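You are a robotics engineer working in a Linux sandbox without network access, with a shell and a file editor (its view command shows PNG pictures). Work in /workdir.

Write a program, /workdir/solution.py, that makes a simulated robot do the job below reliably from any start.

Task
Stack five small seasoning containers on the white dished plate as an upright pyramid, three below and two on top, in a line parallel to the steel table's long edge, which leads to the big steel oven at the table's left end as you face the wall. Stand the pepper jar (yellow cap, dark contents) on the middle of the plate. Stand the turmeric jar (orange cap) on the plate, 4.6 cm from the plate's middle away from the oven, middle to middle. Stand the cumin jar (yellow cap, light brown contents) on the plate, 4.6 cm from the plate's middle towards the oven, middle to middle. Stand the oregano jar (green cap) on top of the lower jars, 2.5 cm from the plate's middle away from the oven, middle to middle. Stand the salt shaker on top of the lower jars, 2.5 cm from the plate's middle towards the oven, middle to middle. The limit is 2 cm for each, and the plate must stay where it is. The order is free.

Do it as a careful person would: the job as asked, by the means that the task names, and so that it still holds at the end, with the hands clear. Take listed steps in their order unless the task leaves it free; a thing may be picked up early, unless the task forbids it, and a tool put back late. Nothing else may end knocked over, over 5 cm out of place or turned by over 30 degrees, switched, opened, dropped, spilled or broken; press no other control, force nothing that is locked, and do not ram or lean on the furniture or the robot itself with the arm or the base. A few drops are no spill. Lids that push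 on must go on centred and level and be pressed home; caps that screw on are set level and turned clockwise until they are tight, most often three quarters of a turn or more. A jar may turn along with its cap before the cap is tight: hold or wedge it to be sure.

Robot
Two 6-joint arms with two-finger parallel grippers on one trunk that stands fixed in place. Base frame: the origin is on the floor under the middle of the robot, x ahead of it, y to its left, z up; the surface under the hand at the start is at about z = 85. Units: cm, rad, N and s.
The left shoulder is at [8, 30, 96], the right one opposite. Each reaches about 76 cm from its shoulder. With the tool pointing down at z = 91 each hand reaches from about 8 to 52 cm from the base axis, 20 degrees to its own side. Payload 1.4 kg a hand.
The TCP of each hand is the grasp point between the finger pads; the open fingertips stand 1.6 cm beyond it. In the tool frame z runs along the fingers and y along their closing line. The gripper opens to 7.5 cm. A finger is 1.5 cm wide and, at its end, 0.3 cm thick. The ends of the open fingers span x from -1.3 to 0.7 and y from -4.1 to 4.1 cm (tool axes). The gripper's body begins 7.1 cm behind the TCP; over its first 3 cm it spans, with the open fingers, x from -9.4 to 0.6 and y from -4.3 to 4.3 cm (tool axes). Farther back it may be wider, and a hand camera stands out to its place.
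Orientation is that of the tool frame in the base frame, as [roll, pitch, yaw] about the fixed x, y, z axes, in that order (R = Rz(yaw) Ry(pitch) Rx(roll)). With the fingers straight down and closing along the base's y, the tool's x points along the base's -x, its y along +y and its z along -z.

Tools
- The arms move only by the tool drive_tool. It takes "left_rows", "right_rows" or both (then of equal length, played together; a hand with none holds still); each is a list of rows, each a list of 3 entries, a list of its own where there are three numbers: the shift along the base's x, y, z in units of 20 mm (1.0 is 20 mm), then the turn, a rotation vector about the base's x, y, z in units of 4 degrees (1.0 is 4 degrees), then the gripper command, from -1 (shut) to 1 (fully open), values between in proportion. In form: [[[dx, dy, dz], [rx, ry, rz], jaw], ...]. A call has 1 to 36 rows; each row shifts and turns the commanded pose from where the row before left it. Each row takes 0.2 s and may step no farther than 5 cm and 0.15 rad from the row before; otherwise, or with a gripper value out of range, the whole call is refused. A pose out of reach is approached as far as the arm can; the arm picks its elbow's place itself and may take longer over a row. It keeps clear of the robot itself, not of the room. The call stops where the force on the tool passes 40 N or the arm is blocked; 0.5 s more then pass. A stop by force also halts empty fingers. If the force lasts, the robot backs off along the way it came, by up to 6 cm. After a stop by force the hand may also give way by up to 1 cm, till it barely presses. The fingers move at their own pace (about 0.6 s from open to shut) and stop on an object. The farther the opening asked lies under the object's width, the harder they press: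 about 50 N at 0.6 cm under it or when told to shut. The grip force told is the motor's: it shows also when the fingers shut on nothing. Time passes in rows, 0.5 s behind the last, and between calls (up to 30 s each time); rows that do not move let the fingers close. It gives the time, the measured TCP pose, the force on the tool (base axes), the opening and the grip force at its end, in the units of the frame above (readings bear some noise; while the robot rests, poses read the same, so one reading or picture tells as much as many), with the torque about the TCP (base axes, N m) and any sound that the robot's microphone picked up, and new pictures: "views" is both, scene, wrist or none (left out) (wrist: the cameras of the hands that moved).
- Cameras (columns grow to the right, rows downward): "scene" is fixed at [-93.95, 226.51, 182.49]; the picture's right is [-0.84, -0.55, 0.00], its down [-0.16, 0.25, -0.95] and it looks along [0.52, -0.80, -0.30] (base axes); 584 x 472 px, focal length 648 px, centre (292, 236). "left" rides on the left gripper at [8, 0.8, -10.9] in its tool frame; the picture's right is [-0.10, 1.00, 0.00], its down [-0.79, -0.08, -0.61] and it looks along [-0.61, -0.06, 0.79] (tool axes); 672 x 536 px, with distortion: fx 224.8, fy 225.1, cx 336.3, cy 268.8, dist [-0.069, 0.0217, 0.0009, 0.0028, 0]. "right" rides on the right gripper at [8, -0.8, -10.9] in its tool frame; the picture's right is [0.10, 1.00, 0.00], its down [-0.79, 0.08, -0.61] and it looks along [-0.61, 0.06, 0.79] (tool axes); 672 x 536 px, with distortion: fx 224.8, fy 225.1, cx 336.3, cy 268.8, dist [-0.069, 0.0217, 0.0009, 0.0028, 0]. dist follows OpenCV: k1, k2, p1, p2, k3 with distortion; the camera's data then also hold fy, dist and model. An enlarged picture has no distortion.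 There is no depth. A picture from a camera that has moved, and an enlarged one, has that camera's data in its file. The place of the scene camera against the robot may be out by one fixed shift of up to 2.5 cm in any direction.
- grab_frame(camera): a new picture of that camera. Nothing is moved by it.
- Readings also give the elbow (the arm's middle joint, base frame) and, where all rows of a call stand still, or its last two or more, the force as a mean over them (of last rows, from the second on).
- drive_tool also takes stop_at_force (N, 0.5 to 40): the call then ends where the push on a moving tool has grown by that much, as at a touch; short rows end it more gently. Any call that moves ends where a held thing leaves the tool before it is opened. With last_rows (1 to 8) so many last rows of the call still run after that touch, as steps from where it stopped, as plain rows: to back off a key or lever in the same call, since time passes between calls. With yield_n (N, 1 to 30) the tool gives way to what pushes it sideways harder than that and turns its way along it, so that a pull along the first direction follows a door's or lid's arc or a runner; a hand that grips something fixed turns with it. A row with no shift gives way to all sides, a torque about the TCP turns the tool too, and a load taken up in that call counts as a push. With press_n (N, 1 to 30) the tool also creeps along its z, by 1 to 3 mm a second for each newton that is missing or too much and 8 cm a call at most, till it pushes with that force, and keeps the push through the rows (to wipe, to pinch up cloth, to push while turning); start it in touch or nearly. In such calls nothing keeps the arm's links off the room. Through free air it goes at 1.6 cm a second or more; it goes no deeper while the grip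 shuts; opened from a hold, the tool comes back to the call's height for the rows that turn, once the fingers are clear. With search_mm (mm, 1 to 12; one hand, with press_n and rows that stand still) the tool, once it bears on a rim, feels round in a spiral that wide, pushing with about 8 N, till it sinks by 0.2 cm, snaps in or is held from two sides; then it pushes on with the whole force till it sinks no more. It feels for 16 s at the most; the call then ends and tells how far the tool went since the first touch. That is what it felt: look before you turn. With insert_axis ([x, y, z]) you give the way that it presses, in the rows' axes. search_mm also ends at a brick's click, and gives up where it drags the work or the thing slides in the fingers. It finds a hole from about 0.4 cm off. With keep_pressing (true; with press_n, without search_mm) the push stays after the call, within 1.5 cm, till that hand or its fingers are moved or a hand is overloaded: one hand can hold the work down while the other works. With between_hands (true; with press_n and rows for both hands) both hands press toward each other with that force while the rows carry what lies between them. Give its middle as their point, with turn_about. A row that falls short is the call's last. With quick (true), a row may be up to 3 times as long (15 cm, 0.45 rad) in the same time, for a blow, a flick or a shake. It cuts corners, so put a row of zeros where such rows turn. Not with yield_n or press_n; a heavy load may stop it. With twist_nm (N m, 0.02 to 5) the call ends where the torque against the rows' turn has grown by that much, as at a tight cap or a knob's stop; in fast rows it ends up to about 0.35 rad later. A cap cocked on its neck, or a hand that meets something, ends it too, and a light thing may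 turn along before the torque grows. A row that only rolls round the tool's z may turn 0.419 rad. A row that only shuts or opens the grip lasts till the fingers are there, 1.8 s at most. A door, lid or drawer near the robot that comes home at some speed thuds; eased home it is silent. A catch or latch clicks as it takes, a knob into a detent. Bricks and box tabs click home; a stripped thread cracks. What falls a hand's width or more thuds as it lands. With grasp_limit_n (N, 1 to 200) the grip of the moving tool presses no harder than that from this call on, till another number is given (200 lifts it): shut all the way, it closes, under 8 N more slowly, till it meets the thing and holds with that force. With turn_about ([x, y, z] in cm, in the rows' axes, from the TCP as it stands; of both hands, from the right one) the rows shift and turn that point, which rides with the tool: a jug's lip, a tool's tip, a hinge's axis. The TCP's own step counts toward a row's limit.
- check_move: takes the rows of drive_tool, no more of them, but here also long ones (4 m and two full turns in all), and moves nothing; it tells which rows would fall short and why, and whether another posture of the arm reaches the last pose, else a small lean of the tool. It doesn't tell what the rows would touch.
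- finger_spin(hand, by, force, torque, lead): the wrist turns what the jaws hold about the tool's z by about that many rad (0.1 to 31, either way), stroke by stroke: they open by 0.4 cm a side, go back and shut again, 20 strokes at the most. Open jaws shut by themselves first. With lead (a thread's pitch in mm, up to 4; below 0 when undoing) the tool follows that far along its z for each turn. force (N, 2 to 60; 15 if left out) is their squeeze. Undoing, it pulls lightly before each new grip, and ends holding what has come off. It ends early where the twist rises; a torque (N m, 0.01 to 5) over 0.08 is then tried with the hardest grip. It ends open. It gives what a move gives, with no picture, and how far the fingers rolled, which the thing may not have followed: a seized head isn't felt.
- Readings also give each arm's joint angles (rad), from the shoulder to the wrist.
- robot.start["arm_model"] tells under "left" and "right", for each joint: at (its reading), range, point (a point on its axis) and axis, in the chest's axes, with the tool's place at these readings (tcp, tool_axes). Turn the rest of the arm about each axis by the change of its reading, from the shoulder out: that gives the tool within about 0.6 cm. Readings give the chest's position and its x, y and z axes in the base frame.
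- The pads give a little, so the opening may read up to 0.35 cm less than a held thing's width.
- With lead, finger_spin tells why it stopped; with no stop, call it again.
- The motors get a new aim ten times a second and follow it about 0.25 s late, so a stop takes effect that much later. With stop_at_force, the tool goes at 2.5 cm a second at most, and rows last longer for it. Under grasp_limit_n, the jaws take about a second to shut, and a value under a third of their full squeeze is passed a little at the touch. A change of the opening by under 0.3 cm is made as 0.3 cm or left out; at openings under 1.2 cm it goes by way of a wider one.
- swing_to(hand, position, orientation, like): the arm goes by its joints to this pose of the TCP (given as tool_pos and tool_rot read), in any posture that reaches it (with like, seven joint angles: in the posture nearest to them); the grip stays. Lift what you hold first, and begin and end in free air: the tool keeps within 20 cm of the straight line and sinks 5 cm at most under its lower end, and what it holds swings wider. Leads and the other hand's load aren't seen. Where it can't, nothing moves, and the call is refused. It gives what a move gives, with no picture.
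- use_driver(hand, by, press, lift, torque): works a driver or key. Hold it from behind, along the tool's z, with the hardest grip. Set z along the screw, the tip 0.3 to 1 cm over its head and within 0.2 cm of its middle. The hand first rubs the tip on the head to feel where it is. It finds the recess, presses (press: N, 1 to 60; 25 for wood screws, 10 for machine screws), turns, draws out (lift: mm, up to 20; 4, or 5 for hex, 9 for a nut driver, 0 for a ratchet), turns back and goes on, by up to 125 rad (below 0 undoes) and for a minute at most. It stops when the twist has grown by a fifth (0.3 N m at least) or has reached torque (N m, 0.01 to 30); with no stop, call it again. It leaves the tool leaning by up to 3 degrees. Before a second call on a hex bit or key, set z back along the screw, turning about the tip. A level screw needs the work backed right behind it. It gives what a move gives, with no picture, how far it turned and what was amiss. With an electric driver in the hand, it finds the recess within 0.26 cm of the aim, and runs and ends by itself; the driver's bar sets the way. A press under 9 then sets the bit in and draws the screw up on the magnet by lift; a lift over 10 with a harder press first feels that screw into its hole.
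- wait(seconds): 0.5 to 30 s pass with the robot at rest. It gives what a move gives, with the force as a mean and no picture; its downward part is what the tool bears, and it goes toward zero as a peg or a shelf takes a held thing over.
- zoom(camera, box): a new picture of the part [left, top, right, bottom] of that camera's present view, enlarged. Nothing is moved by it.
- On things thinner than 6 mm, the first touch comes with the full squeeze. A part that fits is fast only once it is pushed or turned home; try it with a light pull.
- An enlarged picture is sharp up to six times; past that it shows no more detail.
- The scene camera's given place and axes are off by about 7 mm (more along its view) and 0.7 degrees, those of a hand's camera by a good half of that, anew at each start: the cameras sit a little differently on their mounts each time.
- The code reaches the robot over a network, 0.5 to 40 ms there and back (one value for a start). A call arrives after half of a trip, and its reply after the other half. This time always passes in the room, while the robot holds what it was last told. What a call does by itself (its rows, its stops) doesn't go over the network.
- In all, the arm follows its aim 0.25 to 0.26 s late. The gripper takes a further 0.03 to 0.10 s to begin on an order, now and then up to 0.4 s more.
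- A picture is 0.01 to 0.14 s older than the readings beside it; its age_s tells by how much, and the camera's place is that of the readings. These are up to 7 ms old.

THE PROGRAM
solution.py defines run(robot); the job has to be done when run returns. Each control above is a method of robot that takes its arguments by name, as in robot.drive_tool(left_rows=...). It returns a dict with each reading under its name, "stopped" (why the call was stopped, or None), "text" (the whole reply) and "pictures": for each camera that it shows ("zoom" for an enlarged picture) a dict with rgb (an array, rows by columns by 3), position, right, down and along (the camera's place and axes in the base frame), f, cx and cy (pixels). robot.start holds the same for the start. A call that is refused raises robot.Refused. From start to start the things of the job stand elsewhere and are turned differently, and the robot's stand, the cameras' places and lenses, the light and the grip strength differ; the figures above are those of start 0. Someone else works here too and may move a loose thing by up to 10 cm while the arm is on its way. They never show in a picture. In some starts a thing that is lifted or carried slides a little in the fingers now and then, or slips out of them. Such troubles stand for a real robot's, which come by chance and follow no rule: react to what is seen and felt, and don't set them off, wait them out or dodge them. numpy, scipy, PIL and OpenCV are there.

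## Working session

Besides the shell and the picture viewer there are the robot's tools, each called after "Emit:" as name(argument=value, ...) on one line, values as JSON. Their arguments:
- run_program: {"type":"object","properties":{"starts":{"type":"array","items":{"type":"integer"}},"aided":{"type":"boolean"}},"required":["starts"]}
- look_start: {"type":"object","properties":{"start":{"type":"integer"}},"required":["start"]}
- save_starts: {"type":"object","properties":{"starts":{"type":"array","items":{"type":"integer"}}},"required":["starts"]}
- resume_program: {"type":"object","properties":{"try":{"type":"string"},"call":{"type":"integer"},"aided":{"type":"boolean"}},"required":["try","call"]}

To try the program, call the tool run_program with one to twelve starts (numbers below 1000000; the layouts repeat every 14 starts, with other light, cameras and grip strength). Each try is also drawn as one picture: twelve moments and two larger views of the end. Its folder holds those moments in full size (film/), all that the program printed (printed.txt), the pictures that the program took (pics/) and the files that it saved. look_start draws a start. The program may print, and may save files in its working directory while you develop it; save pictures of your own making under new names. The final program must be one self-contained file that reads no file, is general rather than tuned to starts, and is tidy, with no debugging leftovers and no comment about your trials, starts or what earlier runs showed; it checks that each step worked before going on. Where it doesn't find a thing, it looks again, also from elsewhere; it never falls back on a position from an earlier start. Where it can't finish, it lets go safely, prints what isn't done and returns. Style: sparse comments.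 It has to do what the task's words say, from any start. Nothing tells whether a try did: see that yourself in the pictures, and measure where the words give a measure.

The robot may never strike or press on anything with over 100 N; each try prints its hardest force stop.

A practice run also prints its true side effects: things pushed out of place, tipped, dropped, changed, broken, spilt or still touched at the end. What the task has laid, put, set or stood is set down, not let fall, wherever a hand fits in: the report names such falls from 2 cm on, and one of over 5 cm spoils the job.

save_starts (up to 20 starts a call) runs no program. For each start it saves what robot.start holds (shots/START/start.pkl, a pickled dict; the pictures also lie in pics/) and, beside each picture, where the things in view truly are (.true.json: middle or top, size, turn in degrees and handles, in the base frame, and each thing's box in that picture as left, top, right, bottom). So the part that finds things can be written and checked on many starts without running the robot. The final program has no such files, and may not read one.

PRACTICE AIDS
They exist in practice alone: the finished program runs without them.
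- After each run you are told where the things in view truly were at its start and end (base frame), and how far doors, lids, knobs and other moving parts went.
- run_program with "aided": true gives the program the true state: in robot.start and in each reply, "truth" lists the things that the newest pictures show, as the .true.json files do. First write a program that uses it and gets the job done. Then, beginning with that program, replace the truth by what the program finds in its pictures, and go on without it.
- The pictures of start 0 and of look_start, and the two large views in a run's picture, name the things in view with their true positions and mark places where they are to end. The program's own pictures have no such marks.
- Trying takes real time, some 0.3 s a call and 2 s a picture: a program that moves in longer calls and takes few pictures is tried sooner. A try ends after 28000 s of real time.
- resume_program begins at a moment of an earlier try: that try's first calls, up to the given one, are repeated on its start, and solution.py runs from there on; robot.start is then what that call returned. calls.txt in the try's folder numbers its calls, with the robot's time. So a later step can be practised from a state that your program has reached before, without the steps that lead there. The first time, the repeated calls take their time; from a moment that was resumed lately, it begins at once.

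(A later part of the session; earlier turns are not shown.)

```bash
cd /workdir && ls runs/010_start1 && cat runs/010_start1/printed.txt | head -30 && wc runs/010_start1/notes.txt && cut -c1-210 runs/010_start1/notes.txt | sed -n 1,200p
```

```text
calls.txt
film
film.png
log.pkl
notes.txt
pics
printed.txt
solution.py
the pepper is not seen in the hand
solution.py:804: RuntimeWarning: divide by zero encountered in divide
  if on_table(foot, 8.0) and 0.45 < size / cv2.contourArea(view.polygon(foot + thing.cap)) < 1.9:
the oregano is not seen in the hand
the oregano is not seen in the hand
Traceback (most recent call last):
  File "solution.py", line 1374, in run
    try: _run(SPY)
         ~~~~^^^^^
  File "solution.py", line 1294, in run
    Job(robot).work()
    ~~~~~~~~~~~~~~~^^
  File "solution.py", line 1274, in work
    self.search()
    ~~~~~~~~~~~^^
  File "solution.py", line 1183, in search
    raise Trouble('not found: ' + ', '.join(thing.name for thing in world.missing()))
<run_path>.Trouble: not found: pepper, cumin, turmeric, oregano

  441  8761 50795 runs/010_start1/notes.txt
[0 0s] >> survey ()
[1 2s]       drive l 7 [39.92 29.77 99.46  0.57 -0.61] w 7.5 F [-5.1, 0.7, -2.7]  
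[3 6s]       drive l 14 [ 34.91  35.92 112.06  39.94   4.93] w 7.5 F [2.1, -0.8, 1.8]  
[5 8s]       drive r 7 [ 30.59 -29.89  99.37  -0.     0.32] w 7.5 F [-0.3, 0.1, -2.6]  
[7 11s]       drive r 15 [ 35.2  -36.   112.07  40.11  -4.85] w 7.5 F [0.1, 0.4, -1.6]  
[9 14s]       drive l 11 [ 42.09  18.13 112.83  47.1   -7.7 ] w 7.5 F [-0.9, 2.1, -1.8]  
[11 17s]       drive r 11 [ 42.16 -18.11 112.81  47.1    7.66] w 7.5 F [-4.1, -3.0, -6.8]  
[13 20s]       drive l 12 [ 36.16  37.62 110.95  56.04 -29.99] w 7.5 F [0.4, -2.8, -1.9]  
[15 23s]       drive r 12 [ 35.88 -37.62 110.89  56.21  29.77] w 7.5 F [-0.6, 5.2, -2.8]  
[16 23s]    obs 0 l   cum 1.0 -0.8,-0.2,0.0 | ore 0.9 -0.7,-0.3,-0.0 | tim 1.0
[16 23s]    obs 1 r   pep 0.9 -0.4,-0.6,0.0 | tur 1.0 -0.3,-0.4,-0.0 | ore 0.7 -0.4,-0.6,-0.0 | tim 1.0
[16 23s]    obs 2 l   pep 0.9 -0.5,-0.3,-0.0 | cum 1.0 -0.8,-0.2,0.0 | tur 1.0 -0.4,-0.1,0.0 | ore 0.9 -0.5,-0.3,-0.0 | tim 1.0 -0.1,-0.3,-0.0
[16 23s]    obs 3 r   pep 0.8 -1.1,-0.5,-0.0 | cum 1.0 -1.1,-0.6,0.0 | tur 1.0 -1.1,-0.5,0.0 | ore 0.8 -1.1,-0.5,-0.0 | tim 0.8 -0.6,-0.7,-0.0
[16 23s]    obs 4 l   pep 1.0 -1.2,-0.2,-0.0 | cum 1.0 -1.3,-0.3,0.0 | tur 1.0 -1.1,-0.2,0.0 | ore 0.9 -1.2,-0.3,-0.0 | tim 0.9
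[16 23s]    obs 5 r   pep 0.8 -1.4,-0.4,-0.0 | cum 0.9 -1.3,-0.6,0.0 | tur 0.9 -1.5,-0.3,0.0 | ore 0.5 -1.4,-0.5,-0.0 | tim 0.7
[16 23s]    sweep plate 6 ([57.5 16.5 85. ],0.84)
[16 23s]    sweep salt 6 ([45. 30. 85.],0.86)
[16 23s]    obs 6 l   cum 1.0 -1.3,-0.5,0.0 | ore 0.9 -1.4,-0.4,-0.0 | sal 0.8 -1.3,-0.6,-0.0 | tim 0.9 | pla 1.0 -1.4,-0.5,-0.0
[16 23s]    obs 7 r   pep 0.8 -1.4,-0.2,-0.0 | tur 0.9 -1.5,-0.1,0.0 | ore 0.7 -1.4,-0.4,-0.0 | tim 0.9 | pla 1.0 -1.4,-0.4,-0.0
[16 23s]    obs 8 l   pep 0.9 -1.4,-0.2,-0.0 | cum 1.0 -1.2,-0.5,0.0 | tur 0.9 -1.4,-0.2,0.0 | ore 0.9 -1.3,-0.4,-0.0 | tim 1.0 -0.9,-0.5,-0.0 | pla 1.0 -1.3,-0.5,-0.0
[16 23s]    obs 9 r   pep 0.8 -1.3,-0.2,-0.0 | cum 1.0 -1.3,-0.6,0.0 | tur 1.0 -1.4,-0.2,0.0 | ore 0.8 -1.3,-0.3,-0.0 | tim 0.9 -1.0,-0.5,-0.0 | pla 1.0 -1.3,-0.5,-0.0
[16 23s]    obs 10 l   pep 1.0 -1.4,-0.2,-0.0 | cum 1.0 -1.3,-0.5,0.0 | tur 1.0 -1.4,-0.2,0.0 | ore 0.9 -1.3,-0.3,-0.0 | sal 1.0 -1.2,-0.4,0.0 | tim 0.9 | pla 1.0 -1.3,-0.4,-0.0
[16 23s]    obs 11 r   pep 0.8 -1.4,-0.2,-0.0 | cum 0.9 -1.3,-0.5,0.0 | tur 0.9 -1.5,-0.2,0.0 | ore 0.5 -1.3,-0.3,-0.0 | sal 0.9 -1.2,-0.4,-0.0 | tim 0.9 | pla 1.0 -1.3,-0.4,-0.0
[16 23s]    route (left,[ 36.  38. 111.  56. -30.],None) -> [[ 35.07  36.6  110.14  55.21 -29.83] [ 36.    38.   111.    56.   -30.  ] [ 36.    38.   111.    56.   -30.  ]]
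[17 28s]       drive l 2 [ 35.91  38.01 110.96  56.15 -29.91] w 7.5 F [-1.3, -4.0, -4.4]  
[17 28s]    route (right,[ 36. -38. 111.  56.  30.],None) -> [[ 34.39 -37.35 110.38  55.51  28.92] [ 36.   -38.   111.    56.    30.  ] [ 36.   -38.   111.    56.    30.  ]]
[18 30s]       drive r 2 [ 36.02 -38.02 111.07  56.11  30.29] w 7.5 F [-2.9, 1.7, -2.5]  
[18 30s]    transfer (pepper,[57.42 16.36 85.62]) -> (1.3,left,[ 41.    -8.62  94.39  51.   -48.  ])
[18 30s] >> pick (left,pepper,[ 41.    -8.62  94.39  51.   -48.  ])
[18 30s]    route (left,[ 36.99  -4.16 102.5   51.   -48.  ],None) -> [[ 35.91  38.01 110.96  56.15 -29.91] [ 36.99  -4.16 102.5   51.   -48.  ] [ 36.99  -4.16 102.5   51.   -48.  ]]
[19 35s]       drive l 24 [ 36.81  -3.64 102.54  50.53 -47.87] w 7.5 F [0.0, 1.2, -0.5]  
[20 35s]    obs 12 l   pep 0.9 -1.4,-0.1,-0.0 | tur 1.0 -1.6,-0.1,0.0 | ore 1.0 -1.4,-0.2,-0.0 | tim 1.0 -1.1,-0.3,-0.0 | pla 1.0 -1.4,-0.3,-0.0
[20 35s]    widest (left,[ 40.97  -8.44  94.39  51.   -48.  ],pepper,(1.6,2.4,3.2)) -> 7.1
[21 36s]       drive l 2 [ 37.03  -3.27 102.22  50.05 -47.98] w 7.1 F [-2.4, 3.1, -0.7]  
[22 40s]       drive l 17 [ 40.83  -8.45  98.02  50.71 -48.43] w 7.1 F [-3.0, 3.8, -1.8]  
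[23 40s]    obs 13 l   pep 1.0 -1.5,-0.0,-0.0 | tur 0.8 -1.6,-0.1,0.0 | ore 0.9 -1.5,-0.2,-0.0
[24 43s]       drive l 9 [ 40.9   -8.55  94.56  51.07 -48.17] w 7.1 F [1.2, -1.0, 1.9]  
[25 44s]       drive l 2 [ 41.05  -8.33  94.29  51.18 -47.96] w 7.1 F [0.2, -1.0, 1.7]  
[26 45s]       drive l 2 [ 40.88  -8.31  94.21  50.67 -47.64] w 7.1 F [-4.9, 6.1, -1.7]  
[27 46s]       drive l 2 [ 40.99  -8.54  94.59  51.24 -48.13] w 7.1 F [-2.2, 2.7, -0.9]  
[28 46s]       drive l 2 [ 40.9   -8.42  94.24  51.07 -47.98] w 7.1 F [2.2, -1.3, 1.1]  
[29 47s]       drive l 2 [ 40.82  -8.37  94.21  50.67 -48.02] w 7.1 F [-2.7, 1.9, -1.9]  
[30 47s]    obs 14 l   pep 0.8 -1.5,0.0,-0.0 | tur 0.8 -1.6,-0.1,0.0 | ore 0.9 -1.5,-0.2,-0.0
[31 48s]       drive l 2 [ 40.86  -8.38  94.32  50.76 -48.12] w 7.1 F [1.2, -1.8, -0.2]  
[32 51s]       drive l 2 [ 40.87  -8.49  94.48  50.82 -48.52] w 3.82 F [0.8, 0.2, -0.2]  
[33 53s]       drive l 6 [ 40.73  -8.25  96.12  49.85 -48.46] w 3.74 F [1.2, -0.8, -3.1]  
[34 53s]    obs 15 l   pep* 0.1 -0.9,-0.4,1.4 t1/0 | tur 1.0 -1.6,-0.1,0.0 | ore 0.7 -1.5,-0.2,-0.0
[34 53s]    pick (left,pepper,[ 41.    -8.62  94.39  51.   -48.  ]) -> True
[34 53s] >> place (pepper,,0.)
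[34 53s]    delivery (pepper,[57.3  16.56 85.62]) -> (1.37,-18.)
[34 53s]    route (left,[ 57.01  16.52  97.92  50.89 -18.  ],pepper) -> [[ 40.72  -8.27  96.05  49.81 -48.43] [ 43.02   7.97  96.05  50.35 -33.21] [ 44.21   8.7   96.05  50.4  -31.91] [ 44.21   8.7   97.92  50.
[35 58s]       drive l 21 [ 42.74   7.78  96.09  50.08 -33.36] w 3.74 F [4.2, -3.3, -0.4]  
[36 60s]       drive l 4 [ 44.13   8.77  95.99  50.21 -32.15] w 3.74 F [-4.0, 0.4, -2.6]  
[37 61s]       drive l 4 [ 44.15   8.65  97.63  50.03 -31.87] w 3.74 F [2.2, -0.5, -3.9]  
[38 65s]       drive l 19 [ 57.03  16.61  97.76  50.72 -17.57] w 3.74 F [-10.0, 1.6, -4.1]  
[39 65s]    obs 16 l   pep* 0.2 -0.9,-0.1,1.5 t1/1 | cum 0.6 -1.4,-0.4,0.0 | ore 1.0 -1.5,-0.1,-0.0 | tim 0.2 -1.1,-0.3,-0.0 | pla 0.9 -1.4,-0.2,-0.0
[40 65s]    obs 17 r z pep* 0.2 -0.8,-0.2,1.5 t1/1 | ore 0.8 -1.5,-0.2,-0.0 | sal 1.0 -1.3,-0.2,0.0 | tim 0.9 -1.2,-0.2,-0.0 | pla 0.9 -1.3,-0.2,-0.0
[41 67s]       drive l 5 [ 57.11  16.41  96.62  51.37 -18.01] w 3.74 F [1.6, -0.8, 1.0]  
[42 68s]       drive l 2 [ 57.18  16.36  96.61  51.72 -18.12] w 3.74 F [2.3, -1.4, 2.5]  
[43 70s]       drive l 3 [ 57.16  16.41  96.59  51.72 -18.23] w 3.74 F [-5.2, 0.1, -1.8]  
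[44 71s]       drive l 3 [ 57.27  16.51  96.57  51.21 -18.29] w 3.74 F [-4.4, 0.1, -0.9]  
[45 72s]       drive l 2 [ 57.23  16.44  96.55  51.14 -17.89] w 3.74 F [2.1, -1.0, 1.7]  
[46 72s]    obs 18 l   pep* 1.0 -1.4,-0.2,-0.0 t1/1 | ore 1.0 -1.5,-0.2,-0.0 | pla 1.0 -1.4,-0.2,-0.0
[47 72s]    obs 19 r z pep* 1.0 -1.4,-0.3,-0.0 t2/1 | ore 0.7 -1.5,-0.2,-0.0 | sal 1.0 -1.3,-0.2,0.0 | tim 0.9 -1.3,-0.3,0.0 | pla 1.0 -1.4,-0.2,-0.0
[48 73s]       drive l 3 [ 57.36  16.79  96.65  50.21 -18.17] w 3.74 F [-3.3, 0.2, -1.6]  
[49 74s]       drive l 3 [ 57.29  16.99  96.85  49.53 -17.89] w 3.74 F [-1.8, -0.8, -0.7]  
[50 76s]       drive l 3 [ 57.71  16.81  97.15  50.62 -17.86] w 3.74 F [-3.9, 1.2, -1.9]  
[51 76s]       drive l 2 [ 57.81  16.73  97.08  51.13 -17.97] w 3.74 F [3.9, -1.5, -0.4]  
[52 77s]       drive l 2 [ 57.58  16.81  96.87  50.73 -17.93] w 3.74 F [1.8, -0.1, -1.8]  
[53 78s]       drive l 2 [ 57.78  16.68  97.54  51.13 -18.01] w 3.74 F [-1.2, 0.8, -3.9]  
[54 78s]    obs 20 l   pep* 1.0 -1.4,-0.2,-0.0 t1/1 | pla 1.0 -1.4,-0.2,-0.0
[55 78s]    obs 21 r z pep* 1.0 -1.3,-0.3,-0.1 t2/1 | ore 0.7 -1.5,-0.3,-0.0 | sal 1.0 -1.3,-0.2,0.0 | tim 0.9 -1.4,-0.3,0.0 | pla 1.0 -1.4,-0.3,-0.0
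[56 80s]       drive l 2 [ 57.65  16.6   97.4   50.78 -18.14] w 3.74 F [-2.9, 0.8, -2.6]  
[57 80s]       drive l 2 [ 57.82  16.83  97.44  50.67 -17.95] w 3.74 F [-5.1, 1.0, -2.3]  
[58 82s]       drive l 2 [ 57.72  16.63  97.14  50.55 -18.07] w 3.74 F [2.1, 0.1, 1.2]  
[59 82s]       drive l 2 [ 57.64  16.87  97.07  50.15 -17.93] w 3.74 F [-5.4, -0.1, -3.8]  
[60 83s]       drive l 2 [ 57.86  16.63  97.45  50.95 -18.18] w 3.74 F [-3.3, 1.1, -3.4]  
[61 84s]       drive l 2 [ 57.92  16.83  97.47  50.95 -17.64] w 3.74 F [7.4, -1.7, 0.7]  
[62 86s]       drive l 5 [ 57.62  16.59  96.57  50.54 -18.  ] w 3.74 F [0.3, 0.5, 0.4]  
[63 86s]    obs 22 l   pep* 1.0 -1.4,-0.2,0.0 t1/1 | ore 1.0 -1.5,-0.3,-0.0 | pla 1.0 -1.4,-0.3,-0.0
[64 86s]    obs 23 r z pep* 1.0 -1.4,-0.3,-0.0 t2/1 | ore 0.5 -1.5,-0.3,-0.0 | sal 1.0 -1.3,-0.2,0.0 | tim 0.9 -1.4,-0.3,0.0 | pla 1.0 -1.4,-0.3,-0.0
[64 86s]    widest (left,[ 57.68  16.75  96.65  50.67 -17.82],pepper,(0.9,1.4,2.)) -> 5.9
[65 87s]       drive l 2 [ 57.97  16.64  96.88  51.52 -17.92] w 5.94 F [2.0, -0.7, 1.9]  
[65 87s] >> withdraw (left)
[66 90s]       drive l 8 [ 58.11  16.69 100.98  52.62 -17.99] w 5.94 F [-0.3, -0.5, -2.5]  
[67 91s]       drive l 5 [ 52.32  18.52 102.61  51.7  -17.71] w 5.94 F [4.7, -1.9, 1.0]  
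[68 92s]       drive l 2 [ 52.26  18.52 102.58  51.55 -17.91] w 7.5 F [4.6, -1.8, 0.8]  
[69 92s]    obs 24 l   pep 1.0 -1.3,-0.3,-0.0 | cum 1.0 -1.4,-0.5,0.0 | ore 0.9 -1.6,-0.3,-0.0 | tim 1.0 -1.4,-0.4,0.0 | pla 1.0 -1.4,-0.3,-0.0
[70 92s]    obs 25 r z pep 1.0 -1.4,-0.3,-0.0 | cum 1.0 -1.4,-0.5,0.0 | ore 0.5 -1.6,-0.3,-0.0 | sal 1.0 -1.3,-0.3,0.0 | tim 0.9 -1.5,-0.4,0.0 | pla 0.9 -1.4,-0.3,-0.0
[70 92s]    route (left,[ 36.  38. 111.  56. -30.],None) -> [[ 52.25  18.32 102.55  51.69 -18.09] [ 36.    38.   111.    56.   -30.  ] [ 36.    38.   111.    56.   -30.  ]]
[71 96s]       drive l 15 [ 36.05  38.27 111.05  55.48 -29.78] w 7.5 F [-0.4, -3.7, -3.7]  
[71 96s]    transfer (turmeric,[57.3  11.8  85.62]) -> (0.96,right,[ 46.51 -27.01  94.43  75.     6.  ])
[71 96s] >> pick (right,turmeric,[ 46.51 -27.01  94.43  75.     6.  ])
[71 96s]    route (right,[ 40.54 -27.64 104.55  75.     6.  ],None) -> [[ 35.93 -38.05 110.98  55.94  29.84] [ 40.54 -27.64 104.55  75.     6.  ] [ 40.54 -27.64 104.55  75.     6.  ]]
[72 99s]       drive r 11 [ 40.66 -27.85 104.89  75.14   6.15] w 7.5 F [-0.2, -1.0, 2.4]  
[73 99s]    obs 26 r   pep 1.0 -1.3,-0.2,-0.0 | cum 0.9 -1.4,-0.4,0.0 | tur 0.8 -1.5,0.1,0.0 | ore 0.8 -1.4,-0.2,-0.0 | tim 0.9
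[73 99s]    widest (right,[ 46.69 -26.76  94.43  75.     6.  ],turmeric,(1.6,2.4,3.2)) -> 7.1
[74 100s]       drive r 2 [ 40.57 -27.74 105.04  75.48   6.71] w 7.1 F [0.1, -0.9, 1.7]  
[75 105s]       drive r 20 [ 46.69 -26.81  97.41  73.99   5.9 ] w 7.1 F [-2.4, -2.2, 0.4]  
[76 106s]       drive r 3 [ 46.8  -26.76  98.14  75.37   5.88] w 7.1 F [2.6, -0.4, -3.0]  
[77 106s]    obs 27 r   pep 1.0 -1.2,-0.2,-0.0 | tur 1.0 -1.2,0.1,0.0 | ore 0.8 -1.3,-0.2,-0.0 | tim 1.0 | pla 1.0 -1.2,-0.2,-0.0
[78 108s]       drive r 9 [ 46.87 -26.54  94.32  74.86   6.33] w 7.1 F [0.9, 0.6, 1.9]  
[79 109s]       drive r 2 [ 46.95 -26.76  94.4   75.15   5.84] w 7.1 F [-2.2, -0.6, 1.1]  
[80 109s]    obs 28 r   pep 1.0 -1.2,-0.2,-0.0 | tur 0.9 -1.2,0.1,0.0 | ore 0.7 -1.3,-0.1,-0.0 | tim 0.9 | pla 1.0 -1.2,-0.2,-0.0
[81 110s]       drive r 2 [ 46.98 -26.77  94.42  74.68   5.98] w 7.1 F [-2.2, 0.3, 1.5]  
[82 113s]       drive r 2 [ 46.99 -26.77  94.43  74.68   6.09] w 3.84 F [-2.9, 0.6, 0.8]  
[83 114s]       drive r 6 [ 46.47 -26.82  95.59  72.67   6.02] w 3.83 F [-0.1, 0.5, -5.1]  
[84 114s]    obs 29 r   pep 1.0 -1.2,-0.2,-0.0 | tur* 0.7 -1.4,-0.0,-0.0 t4/2 | ore 0.7 -1.3,-0.1,-0.0 | tim 1.0 | pla 1.0 -1.2,-0.2,-0.0
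[84 114s]    pick (right,turmeric,[ 46.51 -27.01  94.43  75.     6.  ]) -> True
[84 114s] >> place (turmeric,,-1.)
[84 114s]    delivery (turmeric,[57.46 11.94 85.62]) -> (0.98,78.)
[84 114s]    route (right,[57.39  9.61 97.83 76.72 78.  ],turmeric) -> [[ 46.43 -26.81  95.5   72.56   6.05] [ 65.31 -12.64  95.5   74.64  42.02] [ 59.74   3.01  95.5   76.1   67.34] [ 59.74   3.01  97.83  76.1
[85 121s]       drive r 30 [ 65.42 -12.85  95.16  75.3   41.41] w 3.83 F [-6.0, -0.2, -0.2]  
[86 126s]       drive r 22 [59.91  2.98 95.59 76.26 67.36] w 3.83 F [-4.6, -1.9, -0.6]  
[87 128s]       drive r 4 [59.97  3.09 97.08 75.83 67.28] w 3.83 F [1.9, 1.0, -3.9]  
[88 130s]       drive r 10 [57.2   9.61 98.86 77.33 78.09] w 3.83 F [-9.4, -4.6, -2.4]  
[89 130s]    obs 30 r   pep 0.0 -1.2,-0.2,-0.0 | cum 0.0 -1.3,-0.3,0.0 | tur* 0.3 -1.1,-0.0,0.4 t1/2 | sal 0.3 -1.2,-0.1,0.0 | tim 0.1 -1.3,-0.1,0.0 | pla 0.2 -1.2,-0.2,-0.0
[89 130s]    discover (view) -> (timer)
[89 130s]    obs 31 r   pep 0.0 -1.2,-0.1,-0.0 | cum 0.0 -1.4,-0.3,0.0 | tur* 0.3 -1.1,0.0,0.0 t0/2 | sal 0.3 -1.2,-0.1,0.0 | tim 0.9 0.1,1.6,0.0 | pla 0.2 -1.2,-0.2,-0.0
[90 130s]    obs 32 l z pep 0.9 -1.2,-0.1,-0.0 | tur* 1.0 -1.3,-0.1,-0.0 t2/2 | ore 0.9 -1.2,-0.1,-0.0 | tim 1.0 -1.1,-0.2,0.0 | pla 1.0 -1.2,-0.1,-0.0
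[91 133s]       drive r 7 [57.65 11.05 96.19 75.11 78.  ] w 3.83 F [-10.7, -6.6, -3.3]  
[92 133s]    obs 33 r   pep 0.5 -1.2,-0.1,-0.0 | cum 0.2 -1.3,-0.3,0.0 | tur* 0.4 -1.2,-0.1,0.1 t0/1 | sal 0.3 -1.2,-0.1,0.0 | tim 0.8 -1.1,-0.2,0.0 | pla 0.5 -1.2,-0.1,-0.0
[93 133s]    obs 34 l z pep 1.0 -1.2,-0.1,-0.0 | tur* 1.0 -1.3,-0.1,0.1 t0/1 | ore 0.9 -1.2,-0.0,-0.0 | tim 1.0 -1.1,-0.2,0.0 | pla 1.0 -1.2,-0.1,-0.0
[94 134s]       drive r 3 [57.42 11.59 95.64 74.91 78.17] w 3.83 F [-8.8, -5.8, -0.9]  
[95 134s]    obs 35 r   cum 0.4 -1.2,-0.4,0.0 | tur* 0.5 -1.3,-0.3,0.0 t1/1 | sal 0.4 -1.2,-0.1,0.0 | tim 0.8 -1.2,-0.2,0.0 | pla 0.5 -1.2,-0.1,-0.0
[96 134s]    obs 36 l z pep 1.0 -1.2,-0.1,-0.0 | tur* 0.9 -1.3,-0.1,-0.1 t1/1 | ore 0.9 -1.2,-0.0,-0.0 | tim 1.0 -1.1,-0.2,0.0 | pla 1.0 -1.2,-0.1,-0.0
[97 136s]       drive r 2 [57.39 11.83 95.65 75.14 77.95] w 3.83 F [7.6, 3.4, 0.0]  
[98 137s]       drive r 2 [57.28 11.71 95.29 74.87 77.88] w 3.83 F [11.8, 5.9, -1.3]  
[99 138s]       drive r 2 [57.39 11.61 95.51 74.85 77.75] w 3.83 F [6.3, 4.0, -4.3]  
[100 138s]       drive r 2 [57.25 11.81 95.53 74.95 78.28] w 3.83 F [-3.5, -2.8, -4.3]  
[101 139s]       drive r 2 [57.35 11.72 95.65 74.87 77.82] w 3.83 F [7.9, 5.6, -1.8]  
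[102 141s]       drive r 4 [57.4  11.82 95.28 75.91 78.01] w 3.83 F [9.2, 5.2, -0.7]  
[103 141s]    obs 37 r   cum 0.5 -1.2,-0.4,0.0 | tur* 0.6 -1.2,-0.3,-0.0 t1/1 | sal 0.4 -1.2,-0.1,0.0 | tim 0.6 -1.2,-0.1,0.0 | pla 0.5 -1.2,-0.1,-0.0
[104 141s]    obs 38 l z pep 1.0 -1.2,-0.1,-0.0 | tur* 0.9 -1.2,-0.1,-0.1 t2/1 | ore 0.9 -1.2,-0.0,-0.0 | tim 1.0 -1.2,-0.1,0.0 | pla 1.0 -1.2,-0.1,-0.0
[104 141s]    widest (right,[57.33 11.88 95.13 75.74 78.14],turmeric,(0.9,1.4,2.)) -> 5.9
[105 142s]       drive r 2 [57.4  11.94 95.47 76.47 78.15] w 5.93 F [5.2, 3.0, -0.4]  
[105 142s] >> withdraw (right)
[106 145s]       drive r 8 [57.47 11.91 99.9  77.13 78.29] w 5.93 F [1.4, 1.1, -3.1]  
[107 146s]       drive r 6 [ 56.21   6.39 104.84  76.61  78.48] w 5.93 F [8.2, 3.6, 0.7]  
[108 147s]       drive r 2 [ 56.12   6.3  104.66  76.23  78.54] w 7.5 F [1.8, 1.2, -1.2]  
[109 147s]    obs 39 r   pep 1.0 -1.2,-0.0,-0.0 | cum 0.4 -1.2,-0.3,0.0 | tur 1.0 -1.2,-0.3,-0.0 t1/0 | sal 0.6 -1.2,-0.0,0.0 | tim 0.9 -1.2,-0.1,0.0 | pla 1.0 -1.2,-0.0,-0.0
[110 147s]    obs 40 l z pep 1.0 -1.2,-0.1,-0.0 | tur 0.8 -1.2,-0.2,-0.1 t1/0 | ore 0.8 -1.2,0.0,-0.0 | tim 1.0 -1.2,-0.2,0.0 | pla 1.0 -1.2,-0.1,-0.0
[110 147s]    route (right,[ 36. -38. 111.  56.  30.],None) -> [[ 56.02   6.46 104.56  75.94  78.78] [ 36.   -38.   111.    56.    30.  ] [ 36.   -38.   111.    56.    30.  ]]
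[111 154s]       drive r 27 [ 36.32 -38.45 111.84  56.35  30.09] w 7.5 F [-1.4, 2.8, -2.7]  
[112 155s]       drive r 2 [ 35.93 -37.97 111.28  56.34  30.04] w 7.5 F [1.0, -3.8, 3.0]  
[112 155s]    transfer (cumin,[57.48 21.64 85.62]) -> (1.19,left,[68.8  40.81 94.41 55.   12.  ])
[112 155s] >> pick (left,cumin,[68.8  40.81 94.41 55.   12.  ])
[112 155s]    route (left,[ 62.94  39.56 102.5   55.    12.  ],None) -> [[ 36.12  38.53 111.02  55.4  -29.41] [ 62.94  39.56 102.5   55.    12.  ] [ 62.94  39.56 102.5   55.    12.  ]]
[113 158s]       drive l 16 [ 62.84  39.62 102.87  55.74  11.79] w 7.5 F [-9.6, -0.4, -2.4]  
[114 158s]    obs 41 l   cum 1.0 -1.1,-0.2,0.0 | tim 1.0 -1.3,-0.1,0.0
[114 158s]    widest (left,[68.85 40.95 94.41 55.   12.  ],cumin,(1.6,2.4,3.2)) -> 7.1
[115 160s]       drive l 2 [ 63.04  39.57 103.27  56.06  11.92] w 7.1 F [1.8, 1.2, 0.3]  
[116 164s]       drive l 17 [68.89 41.   98.14 55.44 12.3 ] w 7.1 F [-7.8, -1.9, -2.0]  
[117 164s]    obs 42 l   cum 1.0 -1.3,-0.1,0.0
[118 166s]       drive l 9 [68.78 40.95 93.96 54.33 11.76] w 7.1 F [2.7, -0.2, 1.6]  
[119 167s]       drive l 2 [68.74 41.09 93.97 54.77 11.84] w 7.1 F [14.0, 2.2, 0.2]  
[120 168s]       drive l 2 [68.57 41.   94.71 54.72 11.87] w 7.1 F [-0.8, -0.7, -2.3]  
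[121 169s]       drive l 2 [68.89 41.04 94.56 55.81 12.1 ] w 7.1 F [9.3, 1.8, 1.5]  
[122 170s]       drive l 2 [68.67 41.22 94.64 55.13 12.09] w 7.1 F [-9.4, -1.8, -1.4]  
[123 171s]       drive l 2 [68.89 41.01 94.56 55.12 12.03] w 7.1 F [-7.1, -0.9, -0.6]  
[124 171s]    obs 43 l   cum 0.9 -1.3,-0.1,0.0
[125 172s]       drive l 2 [68.68 40.98 94.01 54.53 11.9 ] w 7.1 F [4.9, 1.2, 0.0]  
[126 173s]       drive l 2 [68.67 41.   94.13 54.87 11.92] w 7.1 F [12.8, 2.8, 0.2]  
[127 174s]       drive l 2 [68.71 41.01 94.56 54.93 12.04] w 7.1 F [-2.4, 0.3, -3.0]  
[128 175s]       drive l 2 [68.73 41.14 94.31 55.17 12.07] w 7.1 F [-5.7, -0.2, -1.1]  
[129 176s]       drive l 2 [68.61 40.89 94.49 54.75 11.86] w 7.1 F [0.2, 0.4, -1.6]  
[130 177s]       drive l 2 [69.06 41.09 95.07 56.13 12.09] w 7.1 F [-0.5, -0.4, 0.9]  
[131 179s]       drive l 2 [69.05 41.18 95.17 56.25 12.29] w 3.83 F [-0.7, -0.3, 0.4]  
[132 181s]       drive l 6 [68.36 40.98 96.58 54.07 12.07] w 3.83 F [-7.5, -1.8, -3.7]  
[133 181s]    obs 44 l   cum* 1.0 -1.3,-0.1,-0.1 t3/3
[133 181s]    pick (left,cumin,[68.8  40.81 94.41 55.   12.  ]) -> True
[133 181s] >> place (cumin,,1.)
[133 181s]    delivery (cumin,[57.46 21.64 85.62]) -> (1.09,-66.)
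[133 181s]    route (left,[ 57.55  23.8   98.56  57.29 -66.  ],cumin) -> [[ 68.3   41.03  96.47  53.94  12.25] [ 44.26  44.06  96.47  55.62 -26.87] [ 53.71  29.65  96.47  56.81 -54.7 ] [ 53.71  29.65  98.56  56
[134 188s]       drive l 31 [ 44.27  43.92  96.07  55.69 -26.45] w 3.83 F [2.7, 0.9, -2.4]  
[135 193s]       drive l 23 [ 53.64  29.83  96.49  57.07 -54.59] w 3.83 F [-4.6, -1.4, -2.1]  
[136 194s]       drive l 4 [ 53.88  29.54  98.92  56.85 -54.97] w 3.83 F [-4.9, -1.7, -2.5]  
[137 197s]       drive l 10 [ 57.73  24.04  98.27  57.16 -65.85] w 3.83 F [-7.1, -2.2, -3.7]  
[138 197s]    obs 45 l   pep 0.5 -1.2,-0.0,-0.0 | cum* 0.8 -1.2,-0.1,-0.1 t1/1 | tur 1.0 -1.2,-0.2,-0.1 t1/0 | ore 0.8 -1.2,0.0,-0.0 | tim 1.0 -1.2,-0.2,0.0 | pla 1.0 -1.2,-0.1,-0.0
[139 197s]    obs 46 r z pep 0.9 -1.2,-0.1,-0.0 | cum* 1.0 -1.2,-0.2,-0.0 t2/1 | tur 1.0 -1.3,-0.1,-0.0 | ore 0.7 -1.3,-0.1,-0.0 | sal 1.0 -1.2,-0.1,0.0 | tim 1.0 -1.3,-0.2,0.0 | pla 1.0 -1.2,-0.1,-0.0
[140 199s]       drive l 6 [ 57.72  22.21  96.53  56.32 -66.12] w 3.83 F [4.5, 1.3, -0.7]  
[141 200s]       drive l 2 [ 57.67  22.51  96.96  55.74 -66.15] w 3.83 F [0.5, -1.0, -3.1]  
[142 200s]    obs 47 l   cum* 0.8 -1.2,-0.1,-0.1 t2/1 | tur 1.0 -1.3,-0.1,-0.0 | ore 0.8 -1.3,-0.1,-0.0 | tim 1.0 -1.2,-0.2,0.0 | pla 1.0 -1.2,-0.1,-0.0
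[143 200s]    obs 48 r z pep 0.9 -1.2,-0.1,-0.0 | cum* 1.0 -1.3,-0.2,-0.1 t2/1 | tur 1.0 -1.3,-0.1,-0.0 | ore 0.7 -1.3,-0.1,-0.0 | sal 1.0 -1.1,-0.1,0.0 | tim 1.0 -1.3,-0.2,0.0 | pla 1.0 -1.2,-0.1,-0.0
[144 202s]       drive l 3 [ 57.69  21.72  96.16  56.17 -65.95] w 3.83 F [6.3, 1.5, -0.1]  
[145 202s]       drive l 2 [ 57.63  21.9   96.21  56.25 -65.79] w 3.83 F [1.4, 0.2, -1.7]  
[146 203s]       drive l 2 [ 57.53  21.86  96.51  56.33 -66.28] w 3.83 F [-9.3, -2.6, -4.1]  
[147 204s]       drive l 2 [ 57.83  21.56  96.41  56.62 -66.  ] w 3.83 F [0.2, 1.0, 0.7]  
[148 205s]       drive l 2 [ 57.68  21.86  96.24  56.43 -65.91] w 3.83 F [-0.9, 0.1, -1.9]  
[149 205s]    obs 49 l   cum* 0.8 -1.2,-0.1,-0.1 t1/1 | tur 1.0 -1.3,-0.1,-0.0 | ore 0.9 -1.3,-0.1,-0.0 | tim 1.0 -1.2,-0.2,0.0 | pla 0.9 -1.2,-0.1,-0.0
[150 205s]    obs 50 r z pep 0.9 -1.2,-0.1,-0.0 | cum* 0.9 -1.2,-0.1,-0.1 t1/1 | tur 0.9 -1.2,-0.1,-0.0 | ore 0.8 -1.3,-0.1,-0.0 | sal 1.0 -1.1,-0.1,0.0 | tim 1.0 -1.3,-0.2,0.0 | pla 1.0 -1.2,-0.1,-0.0
[151 207s]       drive l 5 [ 57.55  21.79  95.67  56.28 -66.09] w 3.83 F [3.7, 0.6, 1.6]  
[152 207s]    obs 51 l   cum* 0.8 -1.2,-0.1,-0.1 t1/1 | ore 0.9 -1.3,-0.1,-0.0 | tim 1.0 -1.2,-0.2,0.0 | pla 0.9 -1.2,-0.1,-0.0
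[153 207s]    obs 52 r z pep 0.9 -1.2,-0.1,-0.0 | cum* 1.0 -1.2,-0.1,-0.0 t1/1 | tur 1.0 -1.2,-0.1,-0.0 | ore 0.7 -1.3,-0.1,-0.0 | sal 1.0 -1.1,-0.1,0.0 | tim 1.0 -1.3,-0.2,0.0 | pla 1.0 -1.2,-0.1,-0.0
[153 207s]    widest (left,[ 57.6   21.83  95.7   56.44 -65.95],cumin,(0.9,1.4,2.)) -> 5.9
[154 209s]       drive l 2 [ 57.59  21.65  95.8   57.05 -66.48] w 5.93 F [0.2, -0.1, 0.5]  
[154 209s] >> withdraw (left)
[155 211s]       drive l 8 [ 57.83  21.67  99.69  57.43 -66.58] w 5.93 F [-4.9, -0.8, -3.5]  
[156 212s]       drive l 5 [ 55.08  27.14 103.02  57.03 -66.58] w 5.93 F [-9.6, -5.2, -3.6]  
[157 214s]       drive l 2 [ 55.05  27.12 103.02  57.02 -66.71] w 7.5 F [-3.1, -1.2, 0.1]  
```

```bash
cd /workdir && cut -c1-230 runs/010_start1/notes.txt | sed -n '200,400p' | grep -v "drive [lr] [23] " | grep -v route | awk 'NR>12' | head -75
```

```text
[171 234s]       drive l 6 [44.25 30.65 94.11 49.56  0.17] w 3.28 F [4.7, -1.9, -1.9]  
[172 234s]    obs 58 l   pep 0.9 -1.2,-0.1,-0.0 | cum 0.8 -1.3,-0.1,-0.0 | tur 0.9 -1.3,-0.1,-0.0 | sal* 0.8 -1.0,-0.1,-0.1 t4/2 | pla 0.9 -1.2,-0.1,-0.0
[172 234s]    pick (left,salt,[44.79 30.69 92.42 51.    0.  ]) -> True
[172 234s] >> place (salt,,1.)
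[172 234s]    delivery (salt,[57.48 19.36 95.89]) -> (1.38,-12.)
[174 239s]       drive l 12 [51.39 25.55 95.26 51.21 -6.6 ] w 3.28 F [-6.8, 2.3, -2.3]  
[175 242s]       drive l 13 [ 51.65  25.56 105.17  51.44  -6.71] w 3.25 F [0.9, -0.1, -1.9]  
[176 244s]       drive l 10 [ 57.05  21.49 104.97  52.83 -11.94] w 3.25 F [-5.9, 0.1, -5.8]  
[177 244s]    obs 59 l   pep 1.0 -1.2,-0.1,-0.0 | cum 1.0 -1.2,-0.1,-0.0 | tur 1.0 -1.3,-0.1,-0.0 | sal* 0.8 -1.1,-0.2,0.0 t1/2 | tim 1.0 -1.2,-0.2,0.0 | pla 1.0 -1.2,-0.1,-0.0
[178 244s]    obs 60 r z pep 0.9 -1.2,-0.1,-0.0 | cum 1.0 -1.2,-0.1,-0.0 | tur 0.9 -1.3,-0.1,-0.0 | ore 0.7 -1.3,-0.1,-0.0 | sal* 1.0 -1.2,-0.2,0.0 t2/2 | tim 0.9 -1.2,-0.2,0.0 | pla 1.0 -1.2,-0.1,-0.0
[179 246s]       drive l 5 [ 57.28  20.21 104.79  51.39 -12.15] w 3.25 F [-5.2, 1.7, -3.2]  
[180 246s]    obs 61 l   pep 1.0 -1.2,-0.1,-0.0 | cum 1.0 -1.2,-0.1,-0.0 | tur 1.0 -1.2,-0.1,-0.0 | sal* 0.8 -1.1,-0.1,0.1 t1/0 | pla 1.0 -1.2,-0.1,-0.0
[181 246s]    obs 62 r z pep 0.9 -1.2,-0.1,-0.0 | cum 1.0 -1.2,-0.1,-0.0 | tur 0.9 -1.2,-0.1,-0.0 | ore 0.6 -1.3,-0.1,-0.0 | sal* 1.0 -1.1,-0.1,0.0 t1/0 | tim 0.9 -1.2,-0.2,0.0 | pla 1.0 -1.2,-0.1,-0.0
[182 248s]       drive l 4 [ 57.27  19.31 104.31  50.68 -12.26] w 3.25 F [-1.1, 0.7, -0.2]  
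[188 253s]    obs 63 l   pep 1.0 -1.2,-0.1,-0.0 | cum 1.0 -1.2,-0.1,-0.0 | tur 1.0 -1.2,-0.2,-0.0 | sal* 0.8 -1.0,-0.2,-0.0 t2/1 | pla 1.0 -1.2,-0.1,-0.0
[189 253s]    obs 64 r z pep 0.9 -1.2,-0.1,-0.0 | cum 0.9 -1.2,-0.1,-0.0 | tur 0.9 -1.2,-0.1,-0.0 | ore 0.6 -1.3,-0.1,-0.0 | sal* 1.0 -1.1,-0.1,-0.0 t1/1 | tim 0.9 -1.2,-0.1,0.0 | pla 1.0 -1.2,-0.1,-0.0
[192 257s]       drive l 5 [ 57.34  19.23 103.57  51.24 -11.95] w 3.25 F [5.3, -0.8, 2.3]  
[193 257s]    obs 65 l   pep 1.0 -1.1,-0.1,-0.0 | cum 1.0 -1.2,-0.1,-0.0 | tur 1.0 -1.2,-0.1,-0.0 | sal* 0.8 -1.0,-0.2,-0.0 t1/0 | pla 1.0 -1.2,-0.1,-0.0
[194 257s]    obs 66 r z pep 0.7 -1.2,-0.1,-0.0 | cum 1.0 -1.2,-0.1,-0.0 | tur 0.9 -1.2,-0.1,-0.0 | ore 0.6 -1.3,-0.1,-0.0 | sal* 1.0 -1.1,-0.2,-0.0 | tim 0.9 -1.2,-0.1,0.0 | pla 1.0 -1.2,-0.1,-0.0
[194 257s]    widest (left,[ 57.34  19.31 103.59  51.27 -11.84],salt,(0.9,1.4,2.)) -> 5.3
[195 258s] >> withdraw (left)
[196 260s]       drive l 8 [ 57.56  19.22 107.79  52.77 -11.74] w 5.35 F [-4.6, 1.5, -3.9]  
[197 262s]       drive l 5 [ 51.51  20.53 108.52  50.77 -12.34] w 5.35 F [4.3, -1.9, 3.4]  
[199 263s]    obs 67 l   pep 1.0 -1.2,-0.1,-0.0 | cum 0.8 -1.2,-0.1,-0.0 | tur 1.0 -1.2,-0.1,-0.0 | ore 0.8 -1.2,-0.1,-0.0 | sal 0.9 -0.9,-0.2,-0.1 t1/0 | tim 1.0 -1.2,-0.1,0.0 | pla 1.0 -1.2,-0.1,-0.0
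[200 263s]    obs 68 r z pep 0.7 -1.1,-0.1,-0.0 | cum 1.0 -1.2,-0.1,-0.0 | tur 1.0 -1.2,-0.1,-0.0 | ore 0.7 -1.2,-0.1,-0.0 | sal 1.0 -1.1,-0.2,-0.0 | tim 0.9 -1.2,-0.1,0.0 | pla 1.0 -1.2,-0.1,-0.0
[201 267s]       drive l 14 [ 36.05  38.38 110.82  55.58 -29.82] w 7.5 F [0.1, -1.7, -0.4]  
[201 267s]    transfer (oregano,[57.65 14.15 95.88]) -> (1.09,left,[ 48.92  -4.7   94.38  51.   -36.  ])
[201 267s] >> pick (left,oregano,[ 48.92  -4.7   94.38  51.   -36.  ])
[202 272s]       drive l 23 [ 43.87  -0.94 102.66  51.45 -35.87] w 7.5 F [-3.0, 3.4, -1.2]  
[203 272s]    obs 69 l   pep 1.0 -1.2,-0.1,-0.0 | tur 0.9 -1.2,-0.2,-0.0 | ore 1.0 -1.1,-0.2,-0.0 | pla 1.0 -1.2,-0.1,-0.0
[203 272s]    widest (left,[ 49.01  -4.82  94.38  51.   -36.  ],oregano,(1.6,2.4,3.2)) -> 7.1
[205 278s]       drive l 17 [ 49.04  -4.75  98.05  51.23 -35.79] w 7.1 F [-5.0, 3.4, -1.3]  
[206 278s]    obs 70 l   ore 1.0 -1.1,-0.1,-0.0 | tim 1.0 -1.2,-0.1,0.0 | pla 1.0 -1.2,-0.1,-0.0
[207 280s]       drive l 9 [ 49.05  -4.98  94.53  51.07 -36.43] w 7.1 F [-0.6, -1.5, 2.3]  
[212 284s]    obs 71 l   ore 0.8 -1.1,-0.1,-0.0 | tim 1.0 -1.2,-0.1,0.0 | pla 1.0 -1.2,-0.1,-0.0
[218 292s]       drive l 6 [ 48.61  -4.42  95.47  49.04 -36.16] w 3.8 F [1.6, -1.8, -2.6]  
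[219 292s]    obs 72 l   ore* 1.0 -1.1,-0.1,0.0 t4/2 | tim 1.0 -1.2,-0.1,0.0 | pla 1.0 -1.2,-0.1,-0.0
[219 292s]    pick (left,oregano,[ 48.92  -4.7   94.38  51.   -36.  ]) -> True
[219 292s] >> place (oregano,,-1.)
[219 292s]    delivery (oregano,[57.65 14.16 95.88]) -> (1.05,-42.)
[220 295s]       drive l 11 [ 52.48   2.55  96.11  51.88 -38.83] w 3.76 F [4.0, -1.3, -1.0]  
[221 298s]       drive l 15 [ 52.34   3.05 106.89  50.   -38.41] w 3.76 F [-5.4, 3.2, -5.7]  
[222 302s]       drive l 14 [ 57.38  12.6  107.39  52.77 -41.8 ] w 3.76 F [-4.7, 0.4, -4.3]  
[223 302s]    obs 73 l   tur 0.6 -1.2,-0.2,-0.0 | ore* 0.1 -0.8,-0.1,1.7 t1/4 | sal 0.9 -1.0,-0.2,-0.0
[224 302s]    obs 74 r z pep 0.6 -1.1,-0.1,-0.0 | cum 1.0 -1.2,-0.1,-0.0 | tur 0.8 -1.2,-0.2,-0.0 | ore* 0.1 -0.8,-0.1,1.7 t1/4 | sal 0.9 -1.0,-0.2,-0.0 | tim 0.9 -1.2,-0.1,0.0 | pla 0.9 -1.2,-0.1,-0.0
[225 304s]       drive l 5 [ 57.64  13.63 107.28  53.91 -42.28] w 3.76 F [9.9, -2.8, 5.6]  
[231 309s]    obs 75 l   pep 1.0 -1.2,-0.1,-0.0 t0/1 | tur 0.1 -1.2,-0.5,-0.1 t0/4 | ore* 0.2 -0.8,-0.4,1.6 t1/4 | sal 1.0 -1.1,-0.3,-0.0 | pla 0.5 -1.2,-0.2,-0.0
[232 309s]    obs 76 r z pep 0.3 -1.2,-0.1,-0.0 t0/1 | cum 0.7 -1.2,-0.2,-0.0 | tur 0.1 -1.2,-0.5,-0.1 t0/4 | ore* 0.3 -0.8,-0.3,1.6 t1/4 | sal 0.6 -1.2,-0.3,-0.0 | tim 1.0 -1.2,-0.1,0.0 | pla 0.9 -1.2,-0.2,-0.0
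[233 311s]       drive l 4 [ 57.56  14.25 107.1   54.7  -42.76] w 3.74 F [5.4, -2.6, 6.9]  
[234 312s]       drive l 4 [ 57.61  14.34 106.93  54.63 -42.71] w 3.74 F [-2.9, -0.9, 5.9]  
[235 314s]       drive l 4 [ 57.76  14.37 106.87  54.5  -42.5 ] w 3.74 F [-2.8, -0.4, 7.3]  
[236 315s]       drive l 4 [ 57.78  14.39 106.84  54.73 -42.26] w 3.74 F [0.2, -1.7, 8.0]  
[237 316s]       drive l 4 [ 57.83  14.39 106.79  54.68 -42.31] w 3.74 F [0.5, -1.7, 12.0]  
[238 318s]       drive l 4 [ 57.85  14.43 106.74  54.67 -42.08] w 3.74 F [0.3, -2.6, 13.5]  
[239 318s]    obs 77 l   pep 0.0 -1.2,-0.3,-0.1 t0/3 | tur 0.1 -1.3,-0.7,-0.1 t0/5 | ore* 0.8 -0.9,-0.1,-0.4 t4/5 | sal 0.3 -1.3,-0.5,-0.0 t1/1 | tim 0.0 -1.2,-0.1,0.0 | pla 0.0 -1.2,-0.2,-0.0
[239 318s]    discover (view) -> (pepper)
[239 318s]    obs 78 l   pep 0.9 -0.7,-0.5,-0.7 t0/3 | tur 0.1 -1.3,-0.7,-0.1 t0/5 | ore* 1.0 -1.0,-0.6,-0.4 t4/5 | sal 1.0 -1.2,-0.4,-0.0 t0/1 | pla 0.5 -1.2,-0.2,-0.0
[240 318s]    obs 79 r z pep 0.2 -0.7,-0.4,-0.7 t0/2 | cum 0.7 -1.2,-0.3,-0.0 | tur 0.3 -1.3,-0.7,-0.1 t0/5 | ore* 0.5 -1.3,-0.5,-0.0 t6/5 | sal 1.0 -1.2,-0.3,-0.0 t1/1 | tim 0.9 -1.2,-0.1,0.0 | pla 0.9 -1.2,-0.1,-0.0
[241 320s]       drive l 5 [ 58.43  14.48 107.05  51.68 -42.44] w 3.74 F [-5.9, -1.5, 6.0]  
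[245 328s]       drive l 17 [ 58.27  15.28 106.55  49.65 -41.59] w 3.74 F [-1.0, 1.1, -1.4]  
[246 329s]       drive l 4 [ 58.51  14.91 106.9   50.87 -41.97] w 3.74 F [5.2, 0.9, 0.4]  
[247 329s]    obs 80 l   pep 0.0 2.0,-5.6,1.7 t0/83 | cum 0.0 1.4,-0.9,2.3 t0/83 | tur 0.5 -1.6,2.1,-0.7 t0/46 | ore* 0.8 -1.1,-1.0,0.3 t6/6 | sal 0.1 -14.8,-18.3,13.5 t1/93 | tim 0.1 -1.2,-0.1,0.0 | pla 0.2 -1.2,-0.0,-0.0
[247 329s]    discover (view) -> (timer)
[247 329s]    obs 81 l   pep 0.0 2.0,-5.6,1.7 t0/83 | cum 0.0 1.4,-0.9,2.3 t0/83 | tur 0.5 -1.7,2.1,-0.7 t0/46 | ore* 0.8 -1.0,-1.1,0.2 t6/6 | sal 0.1 -14.8,-18.3,13.5 t1/93 | tim 1.0 -0.4,-1.6,0.0 | pla 0.2 -1.2,-0.0,-0.0
[248 329s]    obs 82 r z pep 0.1 2.0,-5.6,1.7 t0/83 | cum 0.0 1.4,-0.9,2.3 t0/83 | tur 0.2 -1.7,2.1,-0.7 t0/46 | ore* 0.7 -1.4,-0.7,0.0 t7/6 | sal 0.0 -14.8,-18.3,13.5 t1/93 | tim 0.3 -0.4,-1.6,0.0 | pla 0.8 -1.1,-0.1,-0.0
[249 331s]       drive l 4 [ 58.46  14.32 108.25  52.35 -42.66] w 3.74 F [-9.4, 1.3, -7.1]  
[255 338s]       drive l 7 [ 58.87  14.93 106.49  51.67 -41.96] w 3.74 F [7.7, -1.4, 2.2]  
[256 338s]    obs 83 l   pep 0.1 -3.3,3.8,1.8 t0/97 | cum 0.0 1.5,-1.2,2.2 t0/81 | tur 0.0 -3.8,-0.7,2.4 t0/97 | ore* 0.8 -1.0,-0.8,0.2 t6/6 | sal 0.1 -14.8,-18.3,13.5 t0/93 | tim 1.0 -0.4,-1.4,0.0 | pla 0.2 -1.1,-0.1,-0.0
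[257 338s]    obs 84 r z pep 0.0 -3.3,3.8,1.8 t0/97 | cum 0.0 1.5,-1.2,2.2 t0/81 | tur 0.0 -3.8,-0.7,2.4 t0/97 | ore* 0.6 -1.4,-0.6,0.0 t6/6 | sal 0.0 -14.8,-18.3,13.5 t0/93 | tim 0.2 -0.4,-1.4,0.0 | pla 0.7 -1.1,-0.1,-0.0
[257 338s]    widest (left,[ 58.82  14.78 106.45  51.67 -42.02],oregano,(0.9,1.4,2.)) -> 5.9
[258 340s] >> withdraw (left)
[259 342s]       drive l 8 [ 59.1   14.52 111.37  53.71 -42.43] w 5.94 F [-10.4, 1.6, -7.8]  
[260 344s]       drive l 5 [ 54.37  18.7  111.    51.39 -41.89] w 5.94 F [1.7, -0.7, -0.3]  
[262 345s]    obs 85 l   pep 0.3 -3.2,3.8,1.8 t0/97 | cum 0.0 1.3,-1.1,2.3 t0/82 | tur 0.1 -3.7,-0.7,2.4 t0/97 | ore 0.0 -3.5,1.0,12.7 t0/97 | sal 0.1 -14.8,-18.3,13.5 t0/93 | tim 0.2 -0.4,-1.4,0.0 | pla 0.7 -1.1,-0.1,-0.0
[262 345s]    discover (view) -> (timer)
```

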